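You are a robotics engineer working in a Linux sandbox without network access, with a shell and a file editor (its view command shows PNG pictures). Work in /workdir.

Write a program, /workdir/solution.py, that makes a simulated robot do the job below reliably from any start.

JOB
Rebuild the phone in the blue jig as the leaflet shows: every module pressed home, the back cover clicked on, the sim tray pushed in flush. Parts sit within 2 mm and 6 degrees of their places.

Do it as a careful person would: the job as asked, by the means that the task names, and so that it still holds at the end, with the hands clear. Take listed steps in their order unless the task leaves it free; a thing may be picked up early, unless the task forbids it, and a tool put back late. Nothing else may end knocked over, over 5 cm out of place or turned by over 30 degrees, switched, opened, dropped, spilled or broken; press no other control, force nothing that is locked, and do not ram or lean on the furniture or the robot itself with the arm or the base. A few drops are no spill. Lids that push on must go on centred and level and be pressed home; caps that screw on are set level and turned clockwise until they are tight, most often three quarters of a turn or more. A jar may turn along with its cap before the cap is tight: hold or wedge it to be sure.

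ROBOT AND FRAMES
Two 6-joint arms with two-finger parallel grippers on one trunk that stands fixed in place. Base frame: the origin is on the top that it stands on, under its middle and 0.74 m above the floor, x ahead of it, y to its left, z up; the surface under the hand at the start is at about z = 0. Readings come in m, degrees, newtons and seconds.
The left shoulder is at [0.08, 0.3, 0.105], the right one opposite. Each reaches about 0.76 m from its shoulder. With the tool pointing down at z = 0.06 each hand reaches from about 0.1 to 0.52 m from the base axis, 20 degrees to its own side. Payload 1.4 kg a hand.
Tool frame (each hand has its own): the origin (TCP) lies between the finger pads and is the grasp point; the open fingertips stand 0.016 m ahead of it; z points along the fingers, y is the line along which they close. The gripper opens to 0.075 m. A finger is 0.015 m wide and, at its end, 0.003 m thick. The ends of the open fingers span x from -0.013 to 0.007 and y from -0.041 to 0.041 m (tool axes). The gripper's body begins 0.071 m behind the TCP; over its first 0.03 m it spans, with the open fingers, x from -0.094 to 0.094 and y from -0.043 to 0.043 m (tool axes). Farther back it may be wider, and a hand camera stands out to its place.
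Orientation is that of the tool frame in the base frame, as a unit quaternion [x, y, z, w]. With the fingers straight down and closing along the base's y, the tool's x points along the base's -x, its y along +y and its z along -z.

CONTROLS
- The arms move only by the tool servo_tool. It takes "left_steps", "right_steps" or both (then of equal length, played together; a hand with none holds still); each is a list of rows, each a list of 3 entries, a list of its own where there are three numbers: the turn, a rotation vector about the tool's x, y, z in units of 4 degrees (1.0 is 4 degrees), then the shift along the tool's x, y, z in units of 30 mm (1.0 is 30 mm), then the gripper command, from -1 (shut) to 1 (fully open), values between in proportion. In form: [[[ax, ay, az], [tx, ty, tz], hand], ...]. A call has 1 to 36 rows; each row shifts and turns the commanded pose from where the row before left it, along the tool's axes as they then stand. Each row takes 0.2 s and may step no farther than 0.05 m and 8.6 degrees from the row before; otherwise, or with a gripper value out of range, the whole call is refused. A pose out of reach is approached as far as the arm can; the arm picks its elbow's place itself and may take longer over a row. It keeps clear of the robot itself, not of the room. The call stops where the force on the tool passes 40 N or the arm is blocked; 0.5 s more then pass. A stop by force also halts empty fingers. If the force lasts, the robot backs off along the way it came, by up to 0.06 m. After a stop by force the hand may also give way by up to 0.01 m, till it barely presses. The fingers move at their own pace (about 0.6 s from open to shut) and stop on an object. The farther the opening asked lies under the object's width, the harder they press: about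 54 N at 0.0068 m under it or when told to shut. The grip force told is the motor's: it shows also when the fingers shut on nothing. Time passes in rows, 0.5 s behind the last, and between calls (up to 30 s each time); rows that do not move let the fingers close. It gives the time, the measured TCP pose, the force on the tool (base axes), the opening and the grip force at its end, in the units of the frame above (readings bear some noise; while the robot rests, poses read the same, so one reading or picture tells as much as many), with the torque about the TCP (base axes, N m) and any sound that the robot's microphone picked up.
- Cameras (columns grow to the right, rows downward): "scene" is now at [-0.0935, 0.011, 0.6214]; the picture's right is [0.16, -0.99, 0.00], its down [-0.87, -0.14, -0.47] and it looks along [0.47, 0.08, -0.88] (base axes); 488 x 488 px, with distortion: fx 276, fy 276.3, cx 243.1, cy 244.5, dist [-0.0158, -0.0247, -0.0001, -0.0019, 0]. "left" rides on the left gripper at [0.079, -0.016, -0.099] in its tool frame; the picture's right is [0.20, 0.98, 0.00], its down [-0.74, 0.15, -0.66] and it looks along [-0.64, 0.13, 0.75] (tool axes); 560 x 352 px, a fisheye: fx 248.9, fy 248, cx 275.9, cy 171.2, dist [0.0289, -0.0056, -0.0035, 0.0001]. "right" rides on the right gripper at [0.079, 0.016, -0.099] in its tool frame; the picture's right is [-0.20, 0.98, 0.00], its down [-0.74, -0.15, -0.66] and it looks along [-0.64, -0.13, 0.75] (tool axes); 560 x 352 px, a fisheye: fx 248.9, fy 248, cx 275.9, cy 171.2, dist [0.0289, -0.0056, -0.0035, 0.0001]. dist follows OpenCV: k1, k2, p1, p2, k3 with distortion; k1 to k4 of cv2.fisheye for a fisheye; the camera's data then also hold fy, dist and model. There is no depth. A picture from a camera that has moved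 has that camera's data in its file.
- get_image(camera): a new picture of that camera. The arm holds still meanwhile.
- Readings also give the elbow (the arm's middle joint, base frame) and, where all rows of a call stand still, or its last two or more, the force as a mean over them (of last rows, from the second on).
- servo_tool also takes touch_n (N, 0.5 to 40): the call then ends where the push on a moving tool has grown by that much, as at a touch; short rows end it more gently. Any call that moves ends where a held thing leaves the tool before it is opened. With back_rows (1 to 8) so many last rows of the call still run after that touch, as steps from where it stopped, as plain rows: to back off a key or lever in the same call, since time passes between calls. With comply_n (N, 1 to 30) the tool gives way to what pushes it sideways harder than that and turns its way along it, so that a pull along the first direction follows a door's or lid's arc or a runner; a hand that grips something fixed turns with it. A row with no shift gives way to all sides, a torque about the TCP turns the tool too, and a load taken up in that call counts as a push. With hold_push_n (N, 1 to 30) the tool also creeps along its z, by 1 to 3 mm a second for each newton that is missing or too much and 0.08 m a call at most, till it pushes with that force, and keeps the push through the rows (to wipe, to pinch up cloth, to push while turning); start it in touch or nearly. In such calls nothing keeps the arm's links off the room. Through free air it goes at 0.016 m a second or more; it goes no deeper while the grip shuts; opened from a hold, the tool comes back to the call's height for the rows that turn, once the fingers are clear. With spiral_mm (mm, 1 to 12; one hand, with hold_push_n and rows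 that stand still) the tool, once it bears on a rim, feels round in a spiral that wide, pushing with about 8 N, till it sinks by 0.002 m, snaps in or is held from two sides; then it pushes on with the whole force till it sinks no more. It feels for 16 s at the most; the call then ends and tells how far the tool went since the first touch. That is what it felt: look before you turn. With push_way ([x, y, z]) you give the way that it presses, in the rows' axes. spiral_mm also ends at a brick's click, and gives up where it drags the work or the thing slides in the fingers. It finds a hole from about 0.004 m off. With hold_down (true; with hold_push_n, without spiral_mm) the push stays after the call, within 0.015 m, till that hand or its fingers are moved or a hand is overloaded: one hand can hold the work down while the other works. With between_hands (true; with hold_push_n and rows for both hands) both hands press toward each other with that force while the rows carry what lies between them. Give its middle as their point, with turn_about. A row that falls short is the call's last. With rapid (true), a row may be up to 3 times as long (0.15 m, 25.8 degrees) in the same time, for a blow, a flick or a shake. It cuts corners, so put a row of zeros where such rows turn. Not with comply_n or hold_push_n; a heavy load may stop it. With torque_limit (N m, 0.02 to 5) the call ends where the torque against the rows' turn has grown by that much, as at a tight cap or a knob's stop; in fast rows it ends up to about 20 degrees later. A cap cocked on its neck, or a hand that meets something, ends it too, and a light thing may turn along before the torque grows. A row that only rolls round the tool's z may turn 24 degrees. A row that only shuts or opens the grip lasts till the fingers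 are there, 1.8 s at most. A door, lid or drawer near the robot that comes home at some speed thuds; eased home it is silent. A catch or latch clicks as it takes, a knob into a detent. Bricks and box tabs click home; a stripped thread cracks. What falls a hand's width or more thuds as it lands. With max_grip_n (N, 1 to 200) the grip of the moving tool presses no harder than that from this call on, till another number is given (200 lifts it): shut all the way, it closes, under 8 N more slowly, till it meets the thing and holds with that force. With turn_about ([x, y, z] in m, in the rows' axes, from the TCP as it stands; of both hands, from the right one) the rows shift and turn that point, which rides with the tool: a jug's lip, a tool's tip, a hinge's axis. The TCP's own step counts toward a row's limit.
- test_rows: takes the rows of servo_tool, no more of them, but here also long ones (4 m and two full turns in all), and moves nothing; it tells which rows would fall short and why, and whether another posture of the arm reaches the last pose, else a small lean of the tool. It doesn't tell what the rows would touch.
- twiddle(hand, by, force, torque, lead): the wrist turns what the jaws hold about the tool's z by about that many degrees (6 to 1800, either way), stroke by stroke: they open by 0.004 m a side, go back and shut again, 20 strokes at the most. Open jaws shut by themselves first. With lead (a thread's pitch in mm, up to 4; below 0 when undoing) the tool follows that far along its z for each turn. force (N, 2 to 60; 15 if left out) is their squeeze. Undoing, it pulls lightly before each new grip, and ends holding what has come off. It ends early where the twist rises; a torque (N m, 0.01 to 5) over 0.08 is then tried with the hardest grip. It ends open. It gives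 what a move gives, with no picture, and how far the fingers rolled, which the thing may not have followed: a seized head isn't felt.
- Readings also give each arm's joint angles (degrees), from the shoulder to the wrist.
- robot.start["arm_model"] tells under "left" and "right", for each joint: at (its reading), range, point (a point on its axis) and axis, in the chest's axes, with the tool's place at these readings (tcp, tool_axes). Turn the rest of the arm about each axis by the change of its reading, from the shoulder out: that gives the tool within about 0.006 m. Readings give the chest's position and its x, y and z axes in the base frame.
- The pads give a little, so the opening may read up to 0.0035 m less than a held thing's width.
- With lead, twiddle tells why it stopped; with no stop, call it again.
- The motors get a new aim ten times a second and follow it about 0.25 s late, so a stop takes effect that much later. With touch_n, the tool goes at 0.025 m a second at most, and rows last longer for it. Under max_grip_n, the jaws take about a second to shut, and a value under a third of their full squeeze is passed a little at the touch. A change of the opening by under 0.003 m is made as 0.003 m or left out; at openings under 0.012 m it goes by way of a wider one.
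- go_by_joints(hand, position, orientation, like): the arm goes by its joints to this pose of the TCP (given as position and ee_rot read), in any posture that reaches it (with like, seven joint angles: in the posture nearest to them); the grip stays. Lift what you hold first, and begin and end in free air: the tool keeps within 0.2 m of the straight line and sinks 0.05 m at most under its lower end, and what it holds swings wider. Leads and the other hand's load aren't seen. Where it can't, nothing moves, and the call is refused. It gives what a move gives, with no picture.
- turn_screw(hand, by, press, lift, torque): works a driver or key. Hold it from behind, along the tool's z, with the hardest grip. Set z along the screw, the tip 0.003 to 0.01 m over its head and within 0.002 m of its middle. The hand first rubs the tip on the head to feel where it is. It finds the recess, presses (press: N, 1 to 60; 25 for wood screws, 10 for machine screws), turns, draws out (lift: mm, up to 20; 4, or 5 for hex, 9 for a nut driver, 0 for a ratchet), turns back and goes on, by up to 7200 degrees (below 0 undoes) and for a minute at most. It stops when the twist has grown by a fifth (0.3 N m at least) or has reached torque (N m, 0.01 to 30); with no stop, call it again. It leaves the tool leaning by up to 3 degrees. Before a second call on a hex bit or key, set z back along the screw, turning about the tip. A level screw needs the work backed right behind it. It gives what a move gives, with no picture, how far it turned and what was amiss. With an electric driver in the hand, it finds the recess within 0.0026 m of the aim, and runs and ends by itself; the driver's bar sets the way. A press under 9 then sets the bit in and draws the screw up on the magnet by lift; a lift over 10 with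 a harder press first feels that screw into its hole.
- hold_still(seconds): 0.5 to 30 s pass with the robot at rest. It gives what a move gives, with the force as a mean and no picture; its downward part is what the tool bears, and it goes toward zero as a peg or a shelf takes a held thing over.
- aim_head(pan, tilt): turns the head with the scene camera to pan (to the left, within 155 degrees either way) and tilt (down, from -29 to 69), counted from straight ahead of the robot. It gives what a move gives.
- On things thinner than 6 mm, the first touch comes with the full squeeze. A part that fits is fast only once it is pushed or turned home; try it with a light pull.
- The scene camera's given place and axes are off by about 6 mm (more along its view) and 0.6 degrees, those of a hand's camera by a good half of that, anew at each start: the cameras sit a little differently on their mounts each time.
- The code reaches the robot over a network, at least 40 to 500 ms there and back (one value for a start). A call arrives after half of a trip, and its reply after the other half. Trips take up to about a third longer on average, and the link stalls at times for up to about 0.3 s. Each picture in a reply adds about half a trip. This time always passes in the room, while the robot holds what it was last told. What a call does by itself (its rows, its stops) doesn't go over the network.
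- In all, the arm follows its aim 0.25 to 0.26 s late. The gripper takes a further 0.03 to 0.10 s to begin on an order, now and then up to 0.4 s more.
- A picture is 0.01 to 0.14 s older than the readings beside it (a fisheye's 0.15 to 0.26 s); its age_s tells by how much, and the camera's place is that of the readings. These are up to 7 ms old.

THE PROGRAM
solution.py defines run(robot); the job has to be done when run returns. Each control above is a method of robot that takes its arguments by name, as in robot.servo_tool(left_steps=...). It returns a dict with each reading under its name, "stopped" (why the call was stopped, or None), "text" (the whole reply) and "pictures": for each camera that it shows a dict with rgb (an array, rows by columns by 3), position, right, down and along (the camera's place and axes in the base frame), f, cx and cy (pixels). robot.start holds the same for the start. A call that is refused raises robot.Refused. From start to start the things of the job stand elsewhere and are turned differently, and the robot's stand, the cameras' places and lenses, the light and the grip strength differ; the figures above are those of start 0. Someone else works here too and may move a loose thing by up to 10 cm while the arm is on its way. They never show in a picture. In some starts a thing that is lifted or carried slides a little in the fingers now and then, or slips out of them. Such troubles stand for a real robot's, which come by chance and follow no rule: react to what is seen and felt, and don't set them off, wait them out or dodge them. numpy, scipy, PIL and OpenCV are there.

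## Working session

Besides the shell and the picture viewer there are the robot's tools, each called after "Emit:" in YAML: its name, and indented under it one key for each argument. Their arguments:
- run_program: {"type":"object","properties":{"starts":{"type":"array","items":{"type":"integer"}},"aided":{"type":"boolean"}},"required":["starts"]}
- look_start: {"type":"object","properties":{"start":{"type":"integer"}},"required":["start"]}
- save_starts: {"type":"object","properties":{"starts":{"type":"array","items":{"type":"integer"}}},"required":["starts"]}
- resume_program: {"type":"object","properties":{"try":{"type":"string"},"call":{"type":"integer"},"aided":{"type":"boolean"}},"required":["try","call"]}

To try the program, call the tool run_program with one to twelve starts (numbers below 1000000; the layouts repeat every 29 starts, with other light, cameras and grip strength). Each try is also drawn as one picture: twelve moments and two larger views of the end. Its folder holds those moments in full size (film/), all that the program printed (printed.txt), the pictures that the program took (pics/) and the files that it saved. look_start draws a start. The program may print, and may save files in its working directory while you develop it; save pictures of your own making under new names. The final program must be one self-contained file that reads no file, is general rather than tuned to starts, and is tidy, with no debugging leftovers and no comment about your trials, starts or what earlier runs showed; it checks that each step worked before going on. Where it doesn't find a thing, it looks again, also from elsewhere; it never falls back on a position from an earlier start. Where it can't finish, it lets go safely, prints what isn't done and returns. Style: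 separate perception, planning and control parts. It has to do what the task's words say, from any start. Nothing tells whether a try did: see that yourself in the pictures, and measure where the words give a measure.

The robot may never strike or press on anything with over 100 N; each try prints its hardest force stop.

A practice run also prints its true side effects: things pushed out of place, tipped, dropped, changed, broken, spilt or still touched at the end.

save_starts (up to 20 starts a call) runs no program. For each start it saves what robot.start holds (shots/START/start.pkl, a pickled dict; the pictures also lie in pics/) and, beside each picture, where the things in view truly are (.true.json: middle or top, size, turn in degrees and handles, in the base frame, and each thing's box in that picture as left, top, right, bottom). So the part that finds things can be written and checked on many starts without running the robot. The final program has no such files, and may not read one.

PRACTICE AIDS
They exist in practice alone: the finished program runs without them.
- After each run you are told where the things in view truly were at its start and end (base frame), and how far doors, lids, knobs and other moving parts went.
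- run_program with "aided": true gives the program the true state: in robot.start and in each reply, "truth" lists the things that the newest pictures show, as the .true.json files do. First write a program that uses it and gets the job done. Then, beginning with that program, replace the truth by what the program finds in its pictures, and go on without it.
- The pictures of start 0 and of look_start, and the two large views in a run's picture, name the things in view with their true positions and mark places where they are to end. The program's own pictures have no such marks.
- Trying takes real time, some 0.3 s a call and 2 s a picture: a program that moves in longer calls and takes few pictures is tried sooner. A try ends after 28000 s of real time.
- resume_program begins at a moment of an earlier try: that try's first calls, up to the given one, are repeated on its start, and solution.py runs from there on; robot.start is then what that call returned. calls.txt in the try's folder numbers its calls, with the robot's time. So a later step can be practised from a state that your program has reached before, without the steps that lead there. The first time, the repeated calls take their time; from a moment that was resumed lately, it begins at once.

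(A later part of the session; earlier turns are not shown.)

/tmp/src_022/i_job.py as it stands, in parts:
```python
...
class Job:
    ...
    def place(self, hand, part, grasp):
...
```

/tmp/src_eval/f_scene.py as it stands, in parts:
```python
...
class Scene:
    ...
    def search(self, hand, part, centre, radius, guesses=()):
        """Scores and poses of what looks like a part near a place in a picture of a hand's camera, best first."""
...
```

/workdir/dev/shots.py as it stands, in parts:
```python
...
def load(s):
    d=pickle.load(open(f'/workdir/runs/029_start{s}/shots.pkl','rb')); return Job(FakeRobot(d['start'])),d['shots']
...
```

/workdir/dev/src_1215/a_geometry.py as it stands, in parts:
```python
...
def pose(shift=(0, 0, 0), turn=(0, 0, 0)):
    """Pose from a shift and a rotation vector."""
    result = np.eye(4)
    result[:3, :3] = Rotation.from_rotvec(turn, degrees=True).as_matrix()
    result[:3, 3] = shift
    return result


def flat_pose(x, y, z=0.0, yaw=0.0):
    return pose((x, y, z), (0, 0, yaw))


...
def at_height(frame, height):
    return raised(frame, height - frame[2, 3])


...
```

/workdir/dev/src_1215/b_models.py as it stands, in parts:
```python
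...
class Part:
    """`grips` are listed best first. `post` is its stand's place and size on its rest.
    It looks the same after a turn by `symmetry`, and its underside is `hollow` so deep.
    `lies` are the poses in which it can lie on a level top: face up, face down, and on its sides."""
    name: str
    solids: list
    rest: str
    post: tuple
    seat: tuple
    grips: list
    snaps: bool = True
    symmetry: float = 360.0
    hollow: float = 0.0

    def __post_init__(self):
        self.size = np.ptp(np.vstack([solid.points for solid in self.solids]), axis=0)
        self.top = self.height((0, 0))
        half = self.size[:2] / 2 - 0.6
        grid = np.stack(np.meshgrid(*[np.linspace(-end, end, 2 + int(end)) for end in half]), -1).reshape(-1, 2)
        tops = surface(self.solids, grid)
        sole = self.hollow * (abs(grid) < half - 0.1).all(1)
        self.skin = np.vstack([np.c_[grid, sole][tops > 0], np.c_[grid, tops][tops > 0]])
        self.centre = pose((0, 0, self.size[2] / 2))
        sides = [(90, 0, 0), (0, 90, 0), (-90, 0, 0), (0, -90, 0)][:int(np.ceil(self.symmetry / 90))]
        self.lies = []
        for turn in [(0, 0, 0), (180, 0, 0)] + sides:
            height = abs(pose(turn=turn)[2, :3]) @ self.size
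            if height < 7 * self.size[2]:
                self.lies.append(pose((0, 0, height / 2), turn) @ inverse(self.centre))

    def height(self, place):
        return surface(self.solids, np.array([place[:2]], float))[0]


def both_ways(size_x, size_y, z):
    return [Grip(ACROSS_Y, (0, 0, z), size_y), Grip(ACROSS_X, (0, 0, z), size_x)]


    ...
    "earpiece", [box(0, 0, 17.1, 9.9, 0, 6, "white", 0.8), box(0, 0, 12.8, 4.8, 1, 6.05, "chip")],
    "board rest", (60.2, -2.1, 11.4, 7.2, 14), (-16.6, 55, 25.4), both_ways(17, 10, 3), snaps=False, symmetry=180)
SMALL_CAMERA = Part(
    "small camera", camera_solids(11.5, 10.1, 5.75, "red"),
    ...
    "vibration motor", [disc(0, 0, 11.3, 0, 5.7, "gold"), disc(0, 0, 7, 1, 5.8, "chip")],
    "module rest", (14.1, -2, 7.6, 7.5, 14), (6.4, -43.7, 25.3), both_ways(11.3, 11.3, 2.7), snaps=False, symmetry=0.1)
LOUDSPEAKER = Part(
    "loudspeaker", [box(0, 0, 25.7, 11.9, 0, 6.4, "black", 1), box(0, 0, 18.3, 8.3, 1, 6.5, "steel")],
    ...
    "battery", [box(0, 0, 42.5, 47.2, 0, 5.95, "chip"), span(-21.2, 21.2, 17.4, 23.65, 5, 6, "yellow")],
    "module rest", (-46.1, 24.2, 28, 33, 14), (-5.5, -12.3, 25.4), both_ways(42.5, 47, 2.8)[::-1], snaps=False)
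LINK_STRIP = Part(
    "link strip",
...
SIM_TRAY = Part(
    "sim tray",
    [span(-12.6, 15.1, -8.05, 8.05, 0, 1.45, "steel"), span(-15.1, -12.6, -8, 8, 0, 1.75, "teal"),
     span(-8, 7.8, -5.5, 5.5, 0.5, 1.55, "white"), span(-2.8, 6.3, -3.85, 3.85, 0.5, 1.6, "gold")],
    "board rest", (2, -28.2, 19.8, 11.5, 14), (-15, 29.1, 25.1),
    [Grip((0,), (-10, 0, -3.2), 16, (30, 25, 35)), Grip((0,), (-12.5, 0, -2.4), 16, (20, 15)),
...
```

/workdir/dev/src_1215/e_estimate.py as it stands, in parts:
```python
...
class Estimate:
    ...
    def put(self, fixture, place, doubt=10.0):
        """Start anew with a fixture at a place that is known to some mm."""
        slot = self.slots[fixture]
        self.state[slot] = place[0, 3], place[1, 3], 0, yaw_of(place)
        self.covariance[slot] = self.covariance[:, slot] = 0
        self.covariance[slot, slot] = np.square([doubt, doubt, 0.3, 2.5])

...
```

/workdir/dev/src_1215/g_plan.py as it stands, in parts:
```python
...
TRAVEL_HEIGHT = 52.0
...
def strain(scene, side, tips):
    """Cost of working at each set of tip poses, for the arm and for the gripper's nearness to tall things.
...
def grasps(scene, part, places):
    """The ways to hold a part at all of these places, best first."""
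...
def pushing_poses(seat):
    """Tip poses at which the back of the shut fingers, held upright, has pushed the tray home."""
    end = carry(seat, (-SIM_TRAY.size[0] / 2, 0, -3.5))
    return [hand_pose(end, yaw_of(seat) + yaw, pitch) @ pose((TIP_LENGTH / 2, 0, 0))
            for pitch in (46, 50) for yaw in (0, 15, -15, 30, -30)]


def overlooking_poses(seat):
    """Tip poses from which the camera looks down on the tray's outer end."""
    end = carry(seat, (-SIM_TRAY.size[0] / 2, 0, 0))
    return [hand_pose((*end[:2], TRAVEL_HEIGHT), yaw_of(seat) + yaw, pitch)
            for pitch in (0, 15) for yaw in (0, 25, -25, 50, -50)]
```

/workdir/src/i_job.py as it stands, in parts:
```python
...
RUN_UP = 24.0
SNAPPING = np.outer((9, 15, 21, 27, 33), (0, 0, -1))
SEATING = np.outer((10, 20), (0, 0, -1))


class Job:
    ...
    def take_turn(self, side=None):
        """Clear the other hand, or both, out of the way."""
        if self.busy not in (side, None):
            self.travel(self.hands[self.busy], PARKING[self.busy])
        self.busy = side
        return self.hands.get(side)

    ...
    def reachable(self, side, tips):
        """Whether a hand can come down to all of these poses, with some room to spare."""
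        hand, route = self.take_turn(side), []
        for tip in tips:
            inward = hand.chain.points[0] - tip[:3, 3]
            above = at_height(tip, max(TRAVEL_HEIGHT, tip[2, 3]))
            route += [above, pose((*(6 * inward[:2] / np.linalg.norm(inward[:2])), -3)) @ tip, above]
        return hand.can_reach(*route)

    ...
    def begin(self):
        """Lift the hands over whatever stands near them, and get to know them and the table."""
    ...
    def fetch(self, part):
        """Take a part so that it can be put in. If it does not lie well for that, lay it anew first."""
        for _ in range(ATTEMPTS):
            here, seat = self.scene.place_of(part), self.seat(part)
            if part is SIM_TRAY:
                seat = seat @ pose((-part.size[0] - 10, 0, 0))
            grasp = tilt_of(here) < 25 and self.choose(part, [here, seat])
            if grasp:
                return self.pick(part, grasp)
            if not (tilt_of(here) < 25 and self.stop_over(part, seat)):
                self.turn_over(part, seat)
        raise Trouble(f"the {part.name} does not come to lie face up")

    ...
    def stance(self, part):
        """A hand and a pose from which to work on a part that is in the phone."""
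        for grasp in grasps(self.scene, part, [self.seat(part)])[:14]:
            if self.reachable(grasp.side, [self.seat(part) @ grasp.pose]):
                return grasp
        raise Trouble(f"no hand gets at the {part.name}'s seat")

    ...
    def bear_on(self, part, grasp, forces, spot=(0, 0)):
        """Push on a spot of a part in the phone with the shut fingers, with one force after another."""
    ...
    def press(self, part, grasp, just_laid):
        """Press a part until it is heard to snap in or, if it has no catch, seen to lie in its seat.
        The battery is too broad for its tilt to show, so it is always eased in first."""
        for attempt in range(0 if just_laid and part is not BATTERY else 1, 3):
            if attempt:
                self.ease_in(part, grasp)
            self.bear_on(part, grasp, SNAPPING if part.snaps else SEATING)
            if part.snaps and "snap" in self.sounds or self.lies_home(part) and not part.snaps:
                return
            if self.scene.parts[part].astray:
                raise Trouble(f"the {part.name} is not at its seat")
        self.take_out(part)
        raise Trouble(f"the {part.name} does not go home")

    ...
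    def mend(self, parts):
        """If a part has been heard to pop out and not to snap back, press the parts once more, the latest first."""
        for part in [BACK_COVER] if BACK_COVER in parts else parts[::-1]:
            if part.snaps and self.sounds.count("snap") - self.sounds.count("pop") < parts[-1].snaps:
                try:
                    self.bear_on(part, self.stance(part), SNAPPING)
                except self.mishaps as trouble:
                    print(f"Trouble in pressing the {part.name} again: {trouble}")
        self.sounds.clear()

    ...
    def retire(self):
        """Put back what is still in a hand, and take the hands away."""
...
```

```bash
cd /workdir && awk '/fit_in sim/{f=1} f' runs/039_start135/log.txt | grep -v "^afar\|picture\|^drift" | cut -c1-250 | sed -n 1,64p
```

```text
== @679 fit_in sim tray wall 1502
== @679 fetch sim tray wall 1502
== @679 choose sim tray  wall 1502
   #680 test left hand would fall short: row 6 (row 6: the arm would meet the robot's body; short by 0.006 m and 0.0 degrees; another posture of the arm reaches th
   #681 test every row is in reach
== @681 pick sim tray left yaw 0 pitch 25 cost 4.0 wall 1503
   #682 servo left rows 14  t=942.4 F=[0.4, -1.0, 0.8] op=26.0 gf=0.1 
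L168 boa m0.87 s2.6 jump [ 0.9 -0.3 -0.1] tip [ -6.9 -28.1  53.2] | m0.94 e0.72 px1073 rel [ 0.6 -0.1  0.  -0.  -0.   0.1] TRUE [213. 186.  15.] -17 tilt 0
   #684 servo left rows 3  t=944.1 F=[0.5, -0.3, 0.0] op=26.0 gf=0.2 
L169 boa m0.87 s2.5 jump [ 0.3 -0.4 -0.4] tip [ -8.1 -28.6  20.2] | m0.91 e0.71 px1054 rel [ 0.3 -0.1  0.  -0.  -0.   0.3] TRUE [213. 186.  15.] -17 tilt 0
   #686 servo left rows 3  t=945.9 F=[-0.6, 0.0, 0.6] op=26.0 gf=0.0 
   #687 servo left rows 2  t=946.9 F=[0.8, -0.4, -0.1] op=26.0 gf=0.1 
   #688 servo left rows 2  t=947.9 F=[-0.9, -0.6, 0.3] op=26.0 gf=0.0 
   #689 servo left rows 2  t=949.0 F=[-1.0, 0.8, -0.6] op=26.0 gf=0.0 
   #690 servo left rows 2  t=950.0 F=[-0.3, 1.5, -1.1] op=26.0 gf=0.0 
MISS 5 [1.8 2.8]
   #691 servo left rows 2  t=951.0 F=[-0.1, 0.0, 0.3] op=26.0 gf=0.1 
   #692 servo left rows 2  t=952.0 F=[3.1, -0.4, 2.3] op=26.0 gf=0.0 
L170 boa m0.86 s1.9 jump [ 0.1  0.  -1. ] tip [ -7.9 -28.2  12. ] | m0.86 e0.65 px1011 rel [ 0.3 -0.1  0.  -0.  -0.   0. ] TRUE [213. 186.  15.] -17 tilt 0
   #694 servo left rows 2  t=953.6 F=[0.7, -0.4, -1.6] op=26.0 gf=0.1 
L171 boa m0.86 s2.7 jump [ 0.3 -0.2  0.6] tip [ -7.6 -28.6  13.1] | m0.85 e0.68 px1020 rel [ 0.4 -0.1  0.  -0.  -0.   0.1] TRUE [213. 186.  15.] -17 tilt 0
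   #696 servo left rows 4 {'max_grip_n': 15.0} t=955.5 F=[-0.5, 0.9, 0.0] op=15.1 gf=13.7 
held off [-0.42 -0.   -0.21 -0.   -0.02 -0.  ]
   #697 servo left rows 4  t=957.0 F=[-0.6, -0.1, 0.1] op=15.1 gf=14.5 
== @697 insert sim tray wall 1530
   #698 servo left rows 4  t=958.4 F=[0.4, -0.1, -1.4] op=15.1 gf=14.1 
   #699 servo left rows 8  t=960.6 F=[0.8, -2.0, 0.3] op=15.1 gf=14.2 
L172 jig m0.78 s2.5 jump [0.  0.8 0.4] tip [-69.3  31.5  24.2] | m0.85 e0.64 px488 rel [-45.    2.4   1.    0.5  -0.4  -0.2] TRUE [160.  51.  25.] 1 tilt 3
   #701 servo left rows 3  t=962.1 F=[-0.5, -1.0, 0.0] op=15.1 gf=14.1 NOTE ["left hand out of reach, approached as far as the arm can: row 1 (row 1: the arm would meet the robot's body; s"]
TROUBLE sim tray the left hand did not get through: out of reach
== @701 recover sim tray wall 1538
   #702 servo left rows 4 {'max_grip_n': 15.0} t=963.5 F=[-0.9, -0.2, 0.8] op=15.1 gf=14.3 
== @702 survey wall 1540
   #703 servo left rows 4  t=965.0 F=[0.3, 0.3, -2.2] op=15.1 gf=14.7 
   #704 servo left rows 14  t=968.4 F=[-0.7, -0.1, -1.5] op=15.1 gf=14.6 
== @705 insert sim tray wall 1548
   #706 servo left rows 15  t=972.8 F=[1.4, -1.9, 4.1] op=15.1 gf=14.3 NOTE ["left hand out of reach, approached as far as the arm can: row 14 (row 14: the arm would meet the robot's body;"]
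TROUBLE sim tray the left hand did not get through: out of reach
== @706 recover sim tray wall 1553
   #707 servo left rows 4 {'max_grip_n': 15.0} t=974.2 F=[1.6, -1.0, 2.3] op=15.1 gf=14.2 
== @707 set_down sim tray  wall 1554
   #708 servo left rows 4  t=975.6 F=[-1.3, 0.5, -1.0] op=15.1 gf=14.3 
   #709 servo left rows 9  t=978.0 F=[2.8, -0.5, -0.1] op=15.1 gf=14.6 
   #710 servo left rows 6  t=979.8 F=[-1.2, -0.3, 4.7] op=15.1 gf=14.3 
NOTE sim tray board rest [216. 185.  15.] -17 tilt 0 TRUE (array([217., 184.,  15.]), -17.0, 0, array([14., 16.]))
   #711 servo left rows 1  t=981.2 F=[0.1, -0.4, -0.3] op=25.2 gf=0.1 
   #712 servo left rows 4  t=982.7 F=[-1.0, 1.7, -0.6] op=25.2 gf=0.0 
== @712 survey wall 1563
   #713 servo left rows 4  t=984.1 F=[0.2, -0.5, -0.7] op=25.2 gf=0.1 
   #714 servo left rows 7  t=986.1 F=[-1.2, 0.0, 0.1] op=25.2 gf=0.0 
== @715 find sim tray  wall 1569
   #716 test every row is in reach
   #717 servo left rows 15  t=991.6 F=[-0.9, 0.2, -1.1] op=74.8 gf=0.1 
search [(np.float64(2.15), array([217., 185.,  15.]), -17, 0), (np.float64(1.77), array([220., 184.,  15.]), 161, 9), (np.float64(1.47), array([217., 185.,  15.]), 0, 180)]
== @718 confirm sim tray  wall 1583
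   #719 test every row is in reach
   #720 servo left rows 2  t=1000.9 F=[-0.5, -1.0, 1.0] op=74.8 gf=0.0 
confirm [(np.float64(2.14), array([217., 185.,  15.]), -17, 0), (np.float64(2.14), array([217., 185.,  15.]), -17, 0), (np.float64(1.76), array([220., 184.,  15.]), 162, 7), (np.float64(1.64), array([217., 185.,  15.]), 0, 180)]
   #722 test every row is in reach
   #723 servo left rows 14  t=1009.7 F=[-1.0, 0.1, -0.6] op=74.8 gf=0.1 
confirm [(np.float64(2.09), array([217., 185.,  15.]), -17, 0), (np.float64(2.09), array([217., 185.,  15.]), -17, 0), (np.float64(2.09), array([217., 185.,  15.]), -17, 0), (np.float64(1.58), array([220., 184.,  15.]), 162, 8), (np.float64(1.56), ar
NOTE sim tray board rest [217. 185.  15.] -17 tilt 0 TRUE (array([217., 184.,  15.]), -17.0, 0, array([14., 16.]))
== @724 fetch sim tray wall 1612
== @724 choose sim tray  wall 1612
```

```bash
cd /workdir && awk '/fit_in sim/{f=1} f' runs/039_start135/log.txt | grep -v "^afar\|picture\|^drift\|^L[0-9]\|^confirm\|^search" | grep -v "servo.*gf=[0-9.]* $" | cut -c1-220 | sed -n 26,90p; python - <<'E'
import pickle
rec=pickle.load(open('/workdir/runs/039_start135/rec.pkl','rb'))['rec']
for n in (679,700,705): print(n+1, rec[n][2]['text'][:700].replace('\n',' | ')[:420]); print()
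E
```

```text
NOTE sim tray board rest [217. 185.  15.] -17 tilt 0 TRUE (array([217., 184.,  15.]), -17.0, 0, array([14., 16.]))
== @724 fetch sim tray wall 1612
== @724 choose sim tray  wall 1612
   #725 test left hand would fall short: row 3, 6 (row 3: the arm would meet the robot's body; short by 0.009 m and 0.0 degrees; another posture of the arm reaches
   #726 test left hand would fall short: row 6 (row 6: the arm would meet the robot's body; short by 0.009 m and 0.0 degrees; another posture of the arm reaches th
   #727 test every row is in reach
== @727 pick sim tray left yaw 0 pitch 25 cost 4.0 wall 1618
held off [ 0.46  0.   -0.37 -0.   -0.05 -0.  ]
== @735 insert sim tray wall 1632
   #737 servo left rows 8  t=1030.1 F=[1.4, 1.1, 0.7] op=15.1 gf=12.8 NOTE ["left hand out of reach, approached as far as the arm can: row 7 (row 7: the arm would meet the robot's body; s"]
TROUBLE sim tray the left hand did not get through: out of reach
== @737 recover sim tray wall 1636
== @738 survey wall 1638
== @741 insert sim tray wall 1646
   #742 servo left rows 15  t=1040.8 F=[2.0, -1.8, 2.5] op=15.1 gf=12.9 NOTE ["left hand out of reach, approached as far as the arm can: row 14 (row 14: the arm would meet the robot's body;"]
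TROUBLE sim tray the left hand did not get through: out of reach
== @742 recover sim tray wall 1651
== @743 set_down sim tray  wall 1653
NOTE sim tray board rest [219. 184.  15.] -18 tilt 0 TRUE (array([219., 182.,  15.]), -19.0, 1, array([14., 16.]))
== @748 survey wall 1662
== @751 find sim tray  wall 1667
   #752 test every row is in reach
== @754 confirm sim tray  wall 1680
   #755 test every row is in reach
   #758 test every row is in reach
NOTE sim tray board rest [219. 183.  15.] -19 tilt 0 TRUE (array([219., 182.,  15.]), -19.0, 0, array([14., 16.]))
== @760 fetch sim tray wall 1707
== @760 choose sim tray  wall 1707
   #761 test left hand would fall short: row 3, 6 (row 3: the arm would meet the robot's body; short by 0.009 m and 0.0 degrees; another posture of the arm reaches
   #762 test every row is in reach
== @762 pick sim tray left yaw 0 pitch 15 cost 14.0 wall 1712
held off [-0.48 -0.   -0.12  0.   -0.15  0.  ]
== @773 insert sim tray wall 1729
insert 2 [0.36 0.13 2.  ]
insert -1 [0.31 0.89 0.9 ]
insert -4 [0.48 0.07 0.9 ]
insert -7 [0.35 0.67 1.02]
insert -10 [0.48 0.76 0.97]
insert -13 [-0.86  1.04  0.57]
insert -16 [0.71 0.25 0.68]
== @789 push_flush sim tray wall 1757
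== @789 first_reachable  wall 1757
   #790 test left hand would fall short: row 1, 2, 3 (row 1: the arm would meet the robot's body; short by 0.011 m and 17.0 degrees; no clear posture reaches the l
   #793 test right hand would fall short: row 2, 3, 4 (row 2: the arm would meet the robot's body; short by 0.06 m and 9.0 degrees; another posture of the arm reac
   #795 test left hand would fall short: row 3, 4, 5 (row 3: the arm would meet the robot's body; short by 0.036 m and 9.0 degrees; no clear posture reaches the la
   #797 test right hand would fall short: row 2, 3, 4 (row 2: the arm would meet the robot's body; short by 0.057 m and 7.0 degrees; no clear posture reaches the l
   #799 test every row is in reach
pushed [ 0.09 -0.37 -1.83]
== @813 is_flush sim tray wall 1784
== @813 first_reachable  wall 1784
   #814 test every row is in reach
protrusion [ 0.13 -0.18 -0.37 -0.5  -0.56 -0.53 -0.48 -0.45 -0.49 -0.58 -0.66 -0.71 -0.75 -0.73 -0.67 -0.57 -0.46 -0.41 -0.39 -0.43 -0.48 -0.6  -0.83]
RESULT sim tray (array([203.,  49.,  25.]), 0.0, 0, array([25., 26.])) (array([218.,  20.,  26.]), 0.0, 0, array([22., 30.]))
== @818 retire wall 1791
== @819 end
680 left hand would fall short: row 6 (row 6: the arm would meet the robot's body; short by 0.006 m and 0.0 degrees; another posture of the arm reaches the last pose)

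701 clock: 962.1 | left_position: [0.1388, 0.0518, 0.0388] | left_ee_rot: [0.015, 0.981, -0.001, 0.194] | left_force: [-0.5, -1.0, 0.0] | left_torque: [0.0, 0.02, -0.03] | left_opening: 0.0151 | left_grip_force: 14.1 | left_joint angles: [77.3, -2.1, 0.0, 125.7, 50.8, 111.7, 74.5] | left_elbow: [0.062, 0.29, 0.369] | left hand out of reach, approached as far as the arm can: row 1 (row 1: the arm would meet the robot's bo

706 clock: 972.8 | left_position: [0.1359, 0.0488, 0.0468] | left_ee_rot: [0.014, 0.981, 0.001, 0.195] | left_force: [1.4, -1.9, 4.1] | left_torque: [-0.17, 0.58, -0.13] | left_opening: 0.0151 | left_grip_force: 14.3 | left_joint angles: [78.1, -2.0, 0.0, 123.7, 53.2, 112.0, 75.6] | left_elbow: [0.0619, 0.2891, 0.369] | left hand out of reach, approached as far as the arm can: row 14 (row 14: the arm would meet the robot
```

```bash
cd /workdir && cat src/e_estimate.py | sed -n 1,143p
```

```text
# ----------------------------------------------------------------------------
# Perception: where the arms and the fixtures truly are.
# ----------------------------------------------------------------------------

class Chain:
    """The joints of one arm, as the robot describes them. Works on stacks of angles."""

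    ELBOW_UP = (0, 20, 95, 65, 90, 0)

    def __init__(self, model, chest):
        self.used = np.linalg.norm(model["axis"], axis=1) > 0.5
        self.at, self.limits = (np.array(model[key], float)[self.used] for key in ("at", "range"))
        self.points = (np.array(model["point"])[self.used] + chest) * 1000
        self.axes = np.array(model["axis"])[self.used]
        self.axes /= np.linalg.norm(self.axes, axis=1, keepdims=True)
        self.screws = np.zeros((6, 4, 4))
        self.screws[:, :3, :3] = np.cross(np.eye(3), self.axes[:, None])
        self.screws[:, :3, 3] = np.cross(self.points, self.axes)
        self.tool = np.eye(4)
        self.tool[:3, :3] = Rotation.from_matrix(np.transpose(model["tool_axes"])).as_matrix()
        self.tool[:3, 3] = np.add(model["tcp"], chest) * 1000
        self.roll_centre = pose(carry(inverse(self.tool), self.points[5]) * (1, 1, 0))

    def links(self, angles):
        frames = [np.broadcast_to(np.eye(4), np.shape(angles)[:-1] + (4, 4))]
        for screw, turn in zip(self.screws, np.moveaxis(np.radians(angles - self.at), -1, 0)[..., None, None]):
            frames.append(frames[-1] @ (np.eye(4) + np.sin(turn) * screw + (1 - np.cos(turn)) * (screw @ screw)))
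        return frames

    def forward(self, angles):
        return self.links(angles)[-1] @ self.tool

    def solve(self, goals, seed=None):
        """Angles that put the tool at the goals, limits aside; nan where there are none."""
        shape, goals = np.shape(goals)[:-2], np.reshape(goals, (-1, 4, 4))
        angles = np.zeros((len(goals), 6)) + (self.ELBOW_UP if seed is None else seed)
        if seed is None:
            reach = goals[:, :3, 3] - self.points[0]
            angles[:, 0] = self.axes[0, 2] * np.degrees(np.arctan2(reach[:, 1], reach[:, 0]))
            left = turn_of(np.linalg.inv(self.forward(angles)) @ goals)
            angles[:, 5] = left @ self.tool[:3, :3].T @ self.axes[5]
        for _ in range(20):
            frames = self.links(angles)
            tool = frames[-1] @ self.tool
            error = np.c_[goals[:, :3, 3] - tool[:, :3, 3], turn_of(goals @ np.linalg.inv(tool))]
            if abs(error).max() < 1e-4:
                break
            columns = []
            for frame, point, axis in zip(frames, self.points, self.axes):
                axis, lever = frame[:, :3, :3] @ axis, tool[:, :3, 3] - (frame @ [*point, 1])[:, :3]
                columns.append(np.c_[np.radians(np.cross(axis, lever)), axis])
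            slope = np.stack(columns, 1)
            step = np.linalg.solve(slope @ slope.transpose(0, 2, 1) + 1e-4 * np.eye(6), slope @ error[..., None])[..., 0]
            angles += step / np.maximum(abs(step).max(1, keepdims=True) / 25, 1)
        angles[abs(error).max(1) > 0.05] = np.nan
        return wrap(angles).reshape(shape + (6,))

    def room(self, angles):
        """Degrees to the nearest joint limit."""
        return np.nan_to_num(np.minimum(angles - self.limits[:, 0], self.limits[:, 1] - angles).min(-1), nan=-180)


class Estimate:
    """Kalman filter over the arms' errors and the fixtures' places. An arm has joint
    offsets, a shifted foot, a shifted tip, and play that changes with each move."""

    ARM_DOUBT = np.r_[[1.5] * 3, [2.5] * 3, 3, 3, 3, 0.8, 0.8, 0.3, 1.5, 1.5, 1.5, 0.4, 0.4, 0.4]
    PLAY = np.array([0.5, 0.5, 0.3, 0.18, 0.18, 0.18])
    MOST_SURPRISE = 8.0

    def __init__(self, chains):
        self.chains = chains
        things = [*FIXTURES, *(part.name for part in LEAFLET_ORDER)]
        sizes = {**dict.fromkeys(chains, 24), **dict.fromkeys(things, 4)}
        ends = np.cumsum(list(sizes.values()))
        self.slots = {name: np.arange(end - size, end) for (name, size), end in zip(sizes.items(), ends)}
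        self.state = np.zeros(ends[-1])
        self.covariance = np.diag(np.r_[np.tile(np.r_[self.ARM_DOUBT, self.PLAY], len(chains)), np.ones(4 * len(things))] ** 2)

    def put(self, fixture, place, doubt=10.0):
        """Start anew with a fixture at a place that is known to some mm."""
        slot = self.slots[fixture]
        self.state[slot] = place[0, 3], place[1, 3], 0, yaw_of(place)
        self.covariance[slot] = self.covariance[:, slot] = 0
        self.covariance[slot, slot] = np.square([doubt, doubt, 0.3, 2.5])

    def place(self, fixture, state=None):
        return flat_pose(*(self.state if state is None else state)[self.slots[fixture]])

    def _errors(self, side, state=None):
        offsets, foot, tip, play = (self.state if state is None else state)[self.slots[side]].reshape(4, 6)
        base = pose(self.chains[side].points[0])
        return offsets, base @ pose(foot[:3], foot[3:]) @ inverse(base), TIP_IN_TOOL @ pose(*(tip + play).reshape(2, 3))

    def tip(self, side, angles, state=None):
        """True pose of the fingertips at these joint readings."""
        offsets, foot, tip = self._errors(side, state)
        return foot @ self.chains[side].forward(angles + offsets) @ tip

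    def angles(self, side, tips):
        """Joint readings at which the fingertips truly are at these poses."""
        offsets, foot, tip = self._errors(side)
        return self.chains[side].solve(inverse(foot) @ np.asarray(tips) @ inverse(tip)) - offsets

    def stir(self, side, distance):
        """A move of this length renews the play, the more the longer it is."""
        play, kept = self.slots[side][-6:], np.exp(-(distance / 40) ** 2)
        self.state[play] *= kept
        self.covariance[play] *= kept
        self.covariance[:, play] *= kept
        self.covariance[play, play] += max(1 - kept ** 2, 0.5) * self.PLAY ** 2

    def _linearise(self, side, angles, fixture, seen):
        def misfit(state):
            return twist_of(inverse(self.tip(side, angles, state)) @ self.place(fixture, state) @ seen)
        error, slope = misfit(self.state), np.zeros((6, len(self.state)))
        for index in np.r_[self.slots[side], self.slots[fixture]]:
            slope[:, index] = (misfit(self.state + 0.01 * (np.arange(len(self.state)) == index)) - error) / 0.01
        return error, slope

    def doubt(self, side, angles, fixture):
        """Standard deviations of the tip's shift and turn relative to a fixture."""
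        _, slope = self._linearise(side, angles, fixture, inverse(self.place(fixture)) @ self.tip(side, angles))
        return np.sqrt(np.diag(slope @ self.covariance @ slope.T))

    def observe(self, side, angles, fixture, seen, noise):
        """Take in the tip's pose in a fixture's frame, with its covariance in the tip's axes.
        A pose far from the expected one means that the fixture has moved."""
        error, slope = self._linearise(side, angles, fixture, seen)
        surprise = np.sqrt(error @ np.linalg.solve(slope @ self.covariance @ slope.T + noise, error))
        self.surprise = surprise  # dev
        if surprise > self.MOST_SURPRISE:
            self.put(fixture, self.place(fixture))
        before = self.state.copy()
        for _ in range(2):
            error, slope = self._linearise(side, angles, fixture, seen)
            error += slope @ (before - self.state)
            gain = self.covariance @ slope.T @ np.linalg.inv(slope @ self.covariance @ slope.T + noise)
            self.state = before - gain @ error
        self.covariance -= gain @ slope @ self.covariance
        self.covariance = (self.covariance + self.covariance.T) / 2
```

```bash
cd /workdir && python - <<'E'
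import json,glob
for s in range(20):
    out={}
    for f in glob.glob('shots/%d/**/*scene*.true.json'%s,recursive=True):
        d=json.load(open(f)); d=d if isinstance(d,list) else d.get('things',d)
        for t in d:
            for k in ('phone frame','board rest','module rest','back cover'):
                if k in t['name'] and 'centre' in t: out[k]=(round(t['centre'][0]*1000),round(t['centre'][1]*1000),round(t['yaw']))
    print(s,out)
E
```

```text
0 {'back cover': (314, 92, 84), 'board rest': (272, 249, -90)}
1 {'back cover': (416, 36, -89), 'board rest': (344, 253, -88)}
2 {'back cover': (440, -28, 59)}
3 {'back cover': (178, -81, -83)}
4 {'back cover': (392, -51, 77)}
5 {'back cover': (424, 22, 86), 'board rest': (316, 308, -108)}
6 {'back cover': (415, 139, -83)}
7 {'back cover': (443, 123, 54), 'board rest': (334, 342, -124), 'phone frame': (318, 120, -90)}
8 {'back cover': (126, -66, 69)}
9 {'back cover': (443, 152, 4), 'board rest': (292, 288, -99)}
10 {'back cover': (424, -8, 87)}
11 {'back cover': (436, 61, 19), 'board rest': (346, 276, -96), 'phone frame': (318, 120, -90)}
12 {'back cover': (418, 81, -79)}
13 {'back cover': (428, 81, -74)}
14 {'back cover': (433, -39, 143)}
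15 {'back cover': (169, 37, -175)}
16 {'back cover': (112, 115, 171)}
17 {'back cover': (381, 77, -129), 'board rest': (281, 351, -106), 'phone frame': (268, 120, -90)}
18 {'back cover': (163, 23, 14), 'board rest': (284, 254, -84)}
19 {'back cover': (332, -31, 31)}
```

```bash
cd /workdir && python - <<'E'
import pickle,glob,re
seen={}
for d in sorted(glob.glob('runs/0[23]*_start*'))[::-1]:
    s=int(re.search(r'start(\d+)',d).group(1))%29
    if s in seen: continue
    try: rec=pickle.load(open(d+'/rec.pkl','rb'))['rec']
    except Exception: continue
    out={}
    for n,k,r in rec[:200]:
        for t in r.get('truth') or []:
            for key in ('phone frame','board rest','module rest','leaflet'):
                if key in t['name'] and 'centre' in t: out.setdefault(key[:6],(round(t['centre'][0]*1000),round(t['centre'][1]*1000),round(t['yaw'])))
    if 'phone ' in out: seen[s]=out
for s in sorted(seen): print(s,seen[s])
E
```

```text
0 {'board ': (272, 249, -90), 'module': (208, -121, -91), 'phone ': (218, 70, -90)}
1 {'module': (339, -194, -74), 'phone ': (318, 20, -90), 'board ': (344, 253, -88), 'leafle': (617, 61, -85)}
2 {'board ': (237, 220, -86), 'module': (220, -193, -76), 'phone ': (318, 20, -90), 'leafle': (627, -10, -90)}
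3 {'module': (352, -198, -86), 'phone ': (318, 20, -90), 'board ': (298, 198, -82)}
4 {'module': (255, -243, -82), 'phone ': (268, -30, -90), 'board ': (349, 177, -76)}
5 {'board ': (316, 308, -108), 'module': (235, -130, -70), 'phone ': (318, 70, -90)}
6 {'board ': (233, 224, -71), 'module': (190, -165, -73), 'phone ': (268, 20, -90)}
7 {'board ': (334, 342, -124), 'module': (355, -34, -86), 'phone ': (318, 120, -90), 'leafle': (627, 120, -90)}
8 {'module': (333, -174, -94), 'phone ': (318, 20, -90), 'board ': (217, 181, -83), 'leafle': (568, 44, -80)}
9 {'board ': (292, 288, -99), 'module': (402, -94, -81), 'phone ': (318, 70, -90), 'leafle': (627, 70, -90)}
10 {'module': (275, -182, -115), 'phone ': (318, 20, -90), 'board ': (331, 186, -103)}
11 {'board ': (346, 276, -96), 'module': (286, -106, -73), 'phone ': (318, 120, -90), 'leafle': (627, 120, -90)}
12 {'module': (326, -208, -98), 'board ': (286, 251, -106), 'phone ': (318, 20, -90), 'leafle': (625, -46, -92)}
13 {'module': (375, -190, -64), 'board ': (251, 239, -108), 'phone ': (318, 20, -90), 'leafle': (596, 16, -90)}
14 {'module': (326, -302, -59), 'phone ': (318, -80, -90), 'board ': (326, 145, -120), 'leafle': (627, -14, -92)}
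15 {'module': (327, -188, -94), 'phone ': (318, -30, -90), 'board ': (295, 177, -87), 'leafle': (552, 35, -86)}
16 {'board ': (237, 290, -101), 'module': (194, -93, -99), 'phone ': (268, 70, -90)}
17 {'board ': (281, 351, -106), 'module': (243, -95, -70), 'phone ': (268, 120, -90), 'leafle': (568, 89, -89)}
18 {'board ': (284, 254, -84), 'module': (211, -194, -101), 'phone ': (318, 20, -90), 'leafle': (618, -40, -93)}
19 {'module': (214, -179, -86), 'phone ': (218, 20, -90), 'board ': (219, 213, -107)}
```

```bash
cd /workdir && python - <<'E'
def sub(path, pairs):
    s=open(path).read()
    for a,b in pairs:
        assert s.count(a)==1,(path,a[:60],s.count(a))
        s=s.replace(a,b)
    open(path,'w').write(s)
sub('src/i_job.py',[
('''        """Whether a hand can come down to all of these poses, with some room to spare."""
        hand, route = self.take_turn(side), []
        for tip in tips:
            inward = hand.chain.points[0] - tip[:3, 3]
            above = at_height(tip, max(TRAVEL_HEIGHT, tip[2, 3]))
            route += [above, pose((*(6 * inward[:2] / np.linalg.norm(inward[:2])), -3)) @ tip, above]
''','''        """Whether a hand can come down to all of these poses, with room to spare toward its shoulder and the trunk."""
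        hand, route = self.take_turn(side), []
        for tip in tips:
            above, inward = at_height(tip, max(TRAVEL_HEIGHT, tip[2, 3])), [hand.chain.points[0, :2], (0, 0)] - tip[:2, 3]
            route += [above, *(pose((*(6 * way / np.linalg.norm(way)), -3)) @ tip for way in inward), above]
'''),
('''seat = seat @ pose((-part.size[0] - 10, 0, 0))''','''seat = seat @ pose((-part.size[0] - 12, 0, 0))'''),
('''SNAPPING = np.outer((9, 15, 21, 27, 33), (0, 0, -1))
SEATING = np.outer((10, 20), (0, 0, -1))
''',''),
('''            self.bear_on(part, grasp, SNAPPING if part.snaps else SEATING)
''','''            self.bear_on(part, grasp, part.pushes)
'''),
('''self.bear_on(part, self.stance(part), SNAPPING)''','''self.bear_on(part, self.stance(part), part.pushes)'''),
])
sub('src/b_models.py',[
('''    It looks the same after a turn by `symmetry`, and its underside is `hollow` so deep.
''','''    It takes a `push` of so many newtons at most, looks the same after a turn by `symmetry`,
    and its underside is `hollow` so deep.
'''),
('''    snaps: bool = True
''','''    snaps: bool = True
    push: float = 33.0
'''),
('''        self.top = self.height((0, 0))
''','''        self.top = self.height((0, 0))
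        self.pushes = np.outer(np.arange(self.push, 6, -6)[::-1], (0, 0, -1))
'''),
('''both_ways(17, 10, 3), snaps=False, symmetry=180)''','''both_ways(17, 10, 3),
    snaps=False, push=15, symmetry=180)'''),
('''both_ways(11.3, 11.3, 2.7), snaps=False, symmetry=0.1)''','''both_ways(11.3, 11.3, 2.7),
    snaps=False, push=7, symmetry=0.1)'''),
('''both_ways(42.5, 47, 2.8)[::-1], snaps=False)''','''both_ways(42.5, 47, 2.8)[::-1],
    snaps=False, push=15)'''),
])
E
cat > dev/exp21.py <<'E'
def main(robot):
    """which tray grasps, pushes and looks are in reach for assumed jig places"""
    job = Job(robot); job.begin(); out = open('probe.txt', 'w')
    for x in (218, 168):
        for y in (-130, -80, -30, 20, 70, 120):
            job.estimate.put('jig', flat_pose(x, y))
            seat = job.seat(SIM_TRAY) @ pose((-SIM_TRAY.size[0] - 12, 0, 0))
            ways = sorted(grasps(job.scene, SIM_TRAY, [seat]), key=lambda g: g.side != job.busy)
            ok = ['%s%.0f' % (g.side[0], -np.degrees(np.arcsin(g.pose[2, 0]))) for g in ways if job.reachable(g.side, [seat @ g.pose])]
            res = []
            for tips in (pushing_poses(flat_pose(*SIM_TRAY.seat)), overlooking_poses(flat_pose(*SIM_TRAY.seat))):
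                good = []
                for side in sorted(job.hands, key=lambda s: s != job.busy):
                    for i, tip in enumerate(tips):
                        route = [job.estimate.place("jig") @ pose((-o, 0, 0)) @ tip for o in (RUN_UP, 0)]
                        if strain(job.scene, side, [route])[0] < np.inf and job.reachable(side, route[:1]): good.append(side[0] + str(i))
                res.append(' '.join(good))
            print(x, y, 'grasps', ' '.join(ok), '| push', res[0], '| look', res[1], file=out, flush=True)
    job.retire()
E
./build.sh exp21
```

```text
(no output)
```

Emit:
run_program:
  starts: [164]
  aided: true

```text
start 164: the program ran to its end; ended at 156 s after 595 calls; force stops 0; side effects: none; picture: runs/040_start164/film.png
truly, at the start (base frame, m): earpiece middle [0.276, 0.194, 0.017], turned -107.0 degrees; phone battery middle [0.166, -0.158, 0.017], turned -86.0 degrees; loaded sim tray middle [0.213, 0.186, 0.015], turned -107.0 degrees; main board middle [0.184, 0.255, 0.016], turned -107.0 degrees; shield plate middle [0.158, 0.202, 0.015], turned -107.0 degrees; radio shield middle [0.265, 0.158, 0.015], turned -107.0 degrees; large camera middle [0.247, 0.243, 0.018], turned -107.0 degrees; small camera middle [0.287, 0.23, 0.018], turned -107.0 degrees; port board middle [0.172, -0.224, 0.016], turned -86.0 degrees; loudspeaker middle [0.231, -0.22, 0.017], turned -86.0 degrees; link strip middle [0.273, -0.17, 0.017], turned -86.0 degrees; back cover middle [0.332, -0.031, 0.004], turned 31.0 degrees; thumb nut middle [0.378, 0.39, 0.015], turned 90.0 degrees; thumb nut middle [0.318, 0.39, 0.015], turned 90.0 degrees; beeper middle [0.262, 0.394, 0.014], turned -90.0 degrees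; coin battery middle [0.232, 0.394, 0.016], turned -90.0 degrees
truly, at the end (base frame, m): earpiece middle [0.276, 0.194, 0.017], turned -107.0 degrees; vibration motor middle [0.228, -0.18, 0.017], turned -86.0 degrees; phone battery middle [0.166, -0.158, 0.017], turned -86.0 degrees; loaded sim tray middle [0.213, 0.186, 0.015], turned -107.0 degrees; main board middle [0.184, 0.255, 0.016], turned -107.0 degrees; shield plate middle [0.158, 0.202, 0.015], turned -107.0 degrees; radio shield middle [0.265, 0.158, 0.015], turned -107.0 degrees; large camera middle [0.247, 0.243, 0.018], turned -107.0 degrees; small camera middle [0.287, 0.23, 0.018], turned -107.0 degrees; port board middle [0.172, -0.224, 0.016], turned -86.0 degrees; loudspeaker middle [0.231, -0.22, 0.017], turned -86.0 degrees; link strip middle [0.273, -0.17, 0.017], turned -86.0 degrees; back cover middle [0.332, -0.031, 0.004], turned 31.0 degrees; coin battery middle [0.232, 0.394, 0.016], turned -90.0 degrees; beeper middle [0.262, 0.394, 0.014], turned -90.0 degrees; thumb nut middle [0.318, 0.39, 0.015], turned 90.0 degrees
```

```bash
cd /workdir && cat runs/040_start164/probe.txt
```

```text
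218 -130 grasps r30 l30 r25 r35 l35 l25 r20 l20 r15 l15 r10 l10 r5 l5 r0 l0 | push l0 l5 r0 r1 r3 r5 r6 r8 | look r0 r1 r2 r3 r4 r5 r6 r7 r8 r9 l0 l1 l2 l4 l5 l6 l7 l9
218 -80 grasps l30 l25 l35 l20 l15 l10 l5 l0 r15 r10 r5 r0 | push r1 r3 r6 r8 l1 l6 | look l0 l1 l2 l4 l5 l6 l7 l9 r0 r1 r2 r3 r4 r5 r6 r7 r8
218 -30 grasps r15 r10 r5 r0 l15 l10 l5 l0 | push  | look r0 r1 r2 r3 r4 r5 r6 r7 r8 l0 l1 l2 l3 l4 l5 l6 l7 l9
218 20 grasps l15 l10 l5 l0 r30 r25 r35 r20 r15 r10 r5 r0 | push r2 r7 l2 l4 l7 l9 | look l0 l1 l2 l3 l4 l5 l6 l7 l9 r0 r1 r2 r3 r5 r6 r7 r8
218 70 grasps r30 r35 r25 r20 r15 r10 r5 r0 l30 l25 l35 l20 l15 l10 l5 l0 | push l0 l2 l4 l5 l7 l9 r0 r5 | look r0 r1 r2 r3 r5 r6 r7 r8 l0 l1 l2 l3 l4 l5 l6 l7 l8 l9
218 120 grasps l30 l25 l35 l20 l15 l10 l5 l0 r30 r35 r25 r20 r15 r10 r5 r0 | push r0 r1 r6 l0 l1 l2 l7 | look l0 l1 l2 l3 l4 l5 l6 l7 l8 l9 r2 r5 r6 r8
168 -130 grasps r30 r25 r35 r20 r15 r10 r5 r0 l25 l20 l15 l10 l5 l0 | push r1 r3 r6 r8 | look r0 r1 r2 r3 r4 r5 r6 r7 r8 l0 l1 l2 l4 l5 l6 l7 l9
168 -80 grasps l10 l5 l0 r30 r35 r15 r0 | push  | look l0 l1 l2 l4 l5 l6 l9 r0 r1 r2 r3 r6 r8
168 -30 grasps  | push  | look r0 r1 r2 r3 r6 r7 r8 l0 l1 l2 l4 l6 l7 l9
168 20 grasps l30 l35 l0 r10 r5 r0 | push  | look l0 l1 l2 l4 l6 l7 l9 r0 r1 r2 r3 r5 r7 r8
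168 70 grasps r20 r15 r10 r5 r0 l30 l25 l35 l20 l15 l10 l5 l0 | push l2 l4 l7 l9 | look r0 r1 r2 r3 r5 r6 r7 r8 l0 l1 l2 l3 l4 l5 l6 l7 l9
168 120 grasps r10 r5 r0 | push  | look l0 l1 l2 l3 l4 l5 l6 l7 l9 r0 r2 r5 r6 r8
```

```bash
cd /workdir; sed -n 1,146p src/a_geometry.py | grep -A8 "def hand_pose\|def flat_pose\|def pose"
```

```text
def pose(shift=(0, 0, 0), turn=(0, 0, 0)):
    """Pose from a shift and a rotation vector."""
    result = np.eye(4)
    result[:3, :3] = Rotation.from_rotvec(turn, degrees=True).as_matrix()
    result[:3, 3] = shift
    return result


def flat_pose(x, y, z=0.0, yaw=0.0):
    return pose((x, y, z), (0, 0, yaw))


def hand_pose(point, yaw, pitch=0.0):
    """Fingers down at a point. At yaw 0 they close along y and the camera looks toward +x;
    a positive pitch leans the fingers the way the camera looks."""
    return flat_pose(*point, yaw) @ pose(turn=(0, 180 - pitch, 0))


def inverse(frame):
    result = np.eye(4)
    result[:3, :3] = frame[:3, :3].T
```

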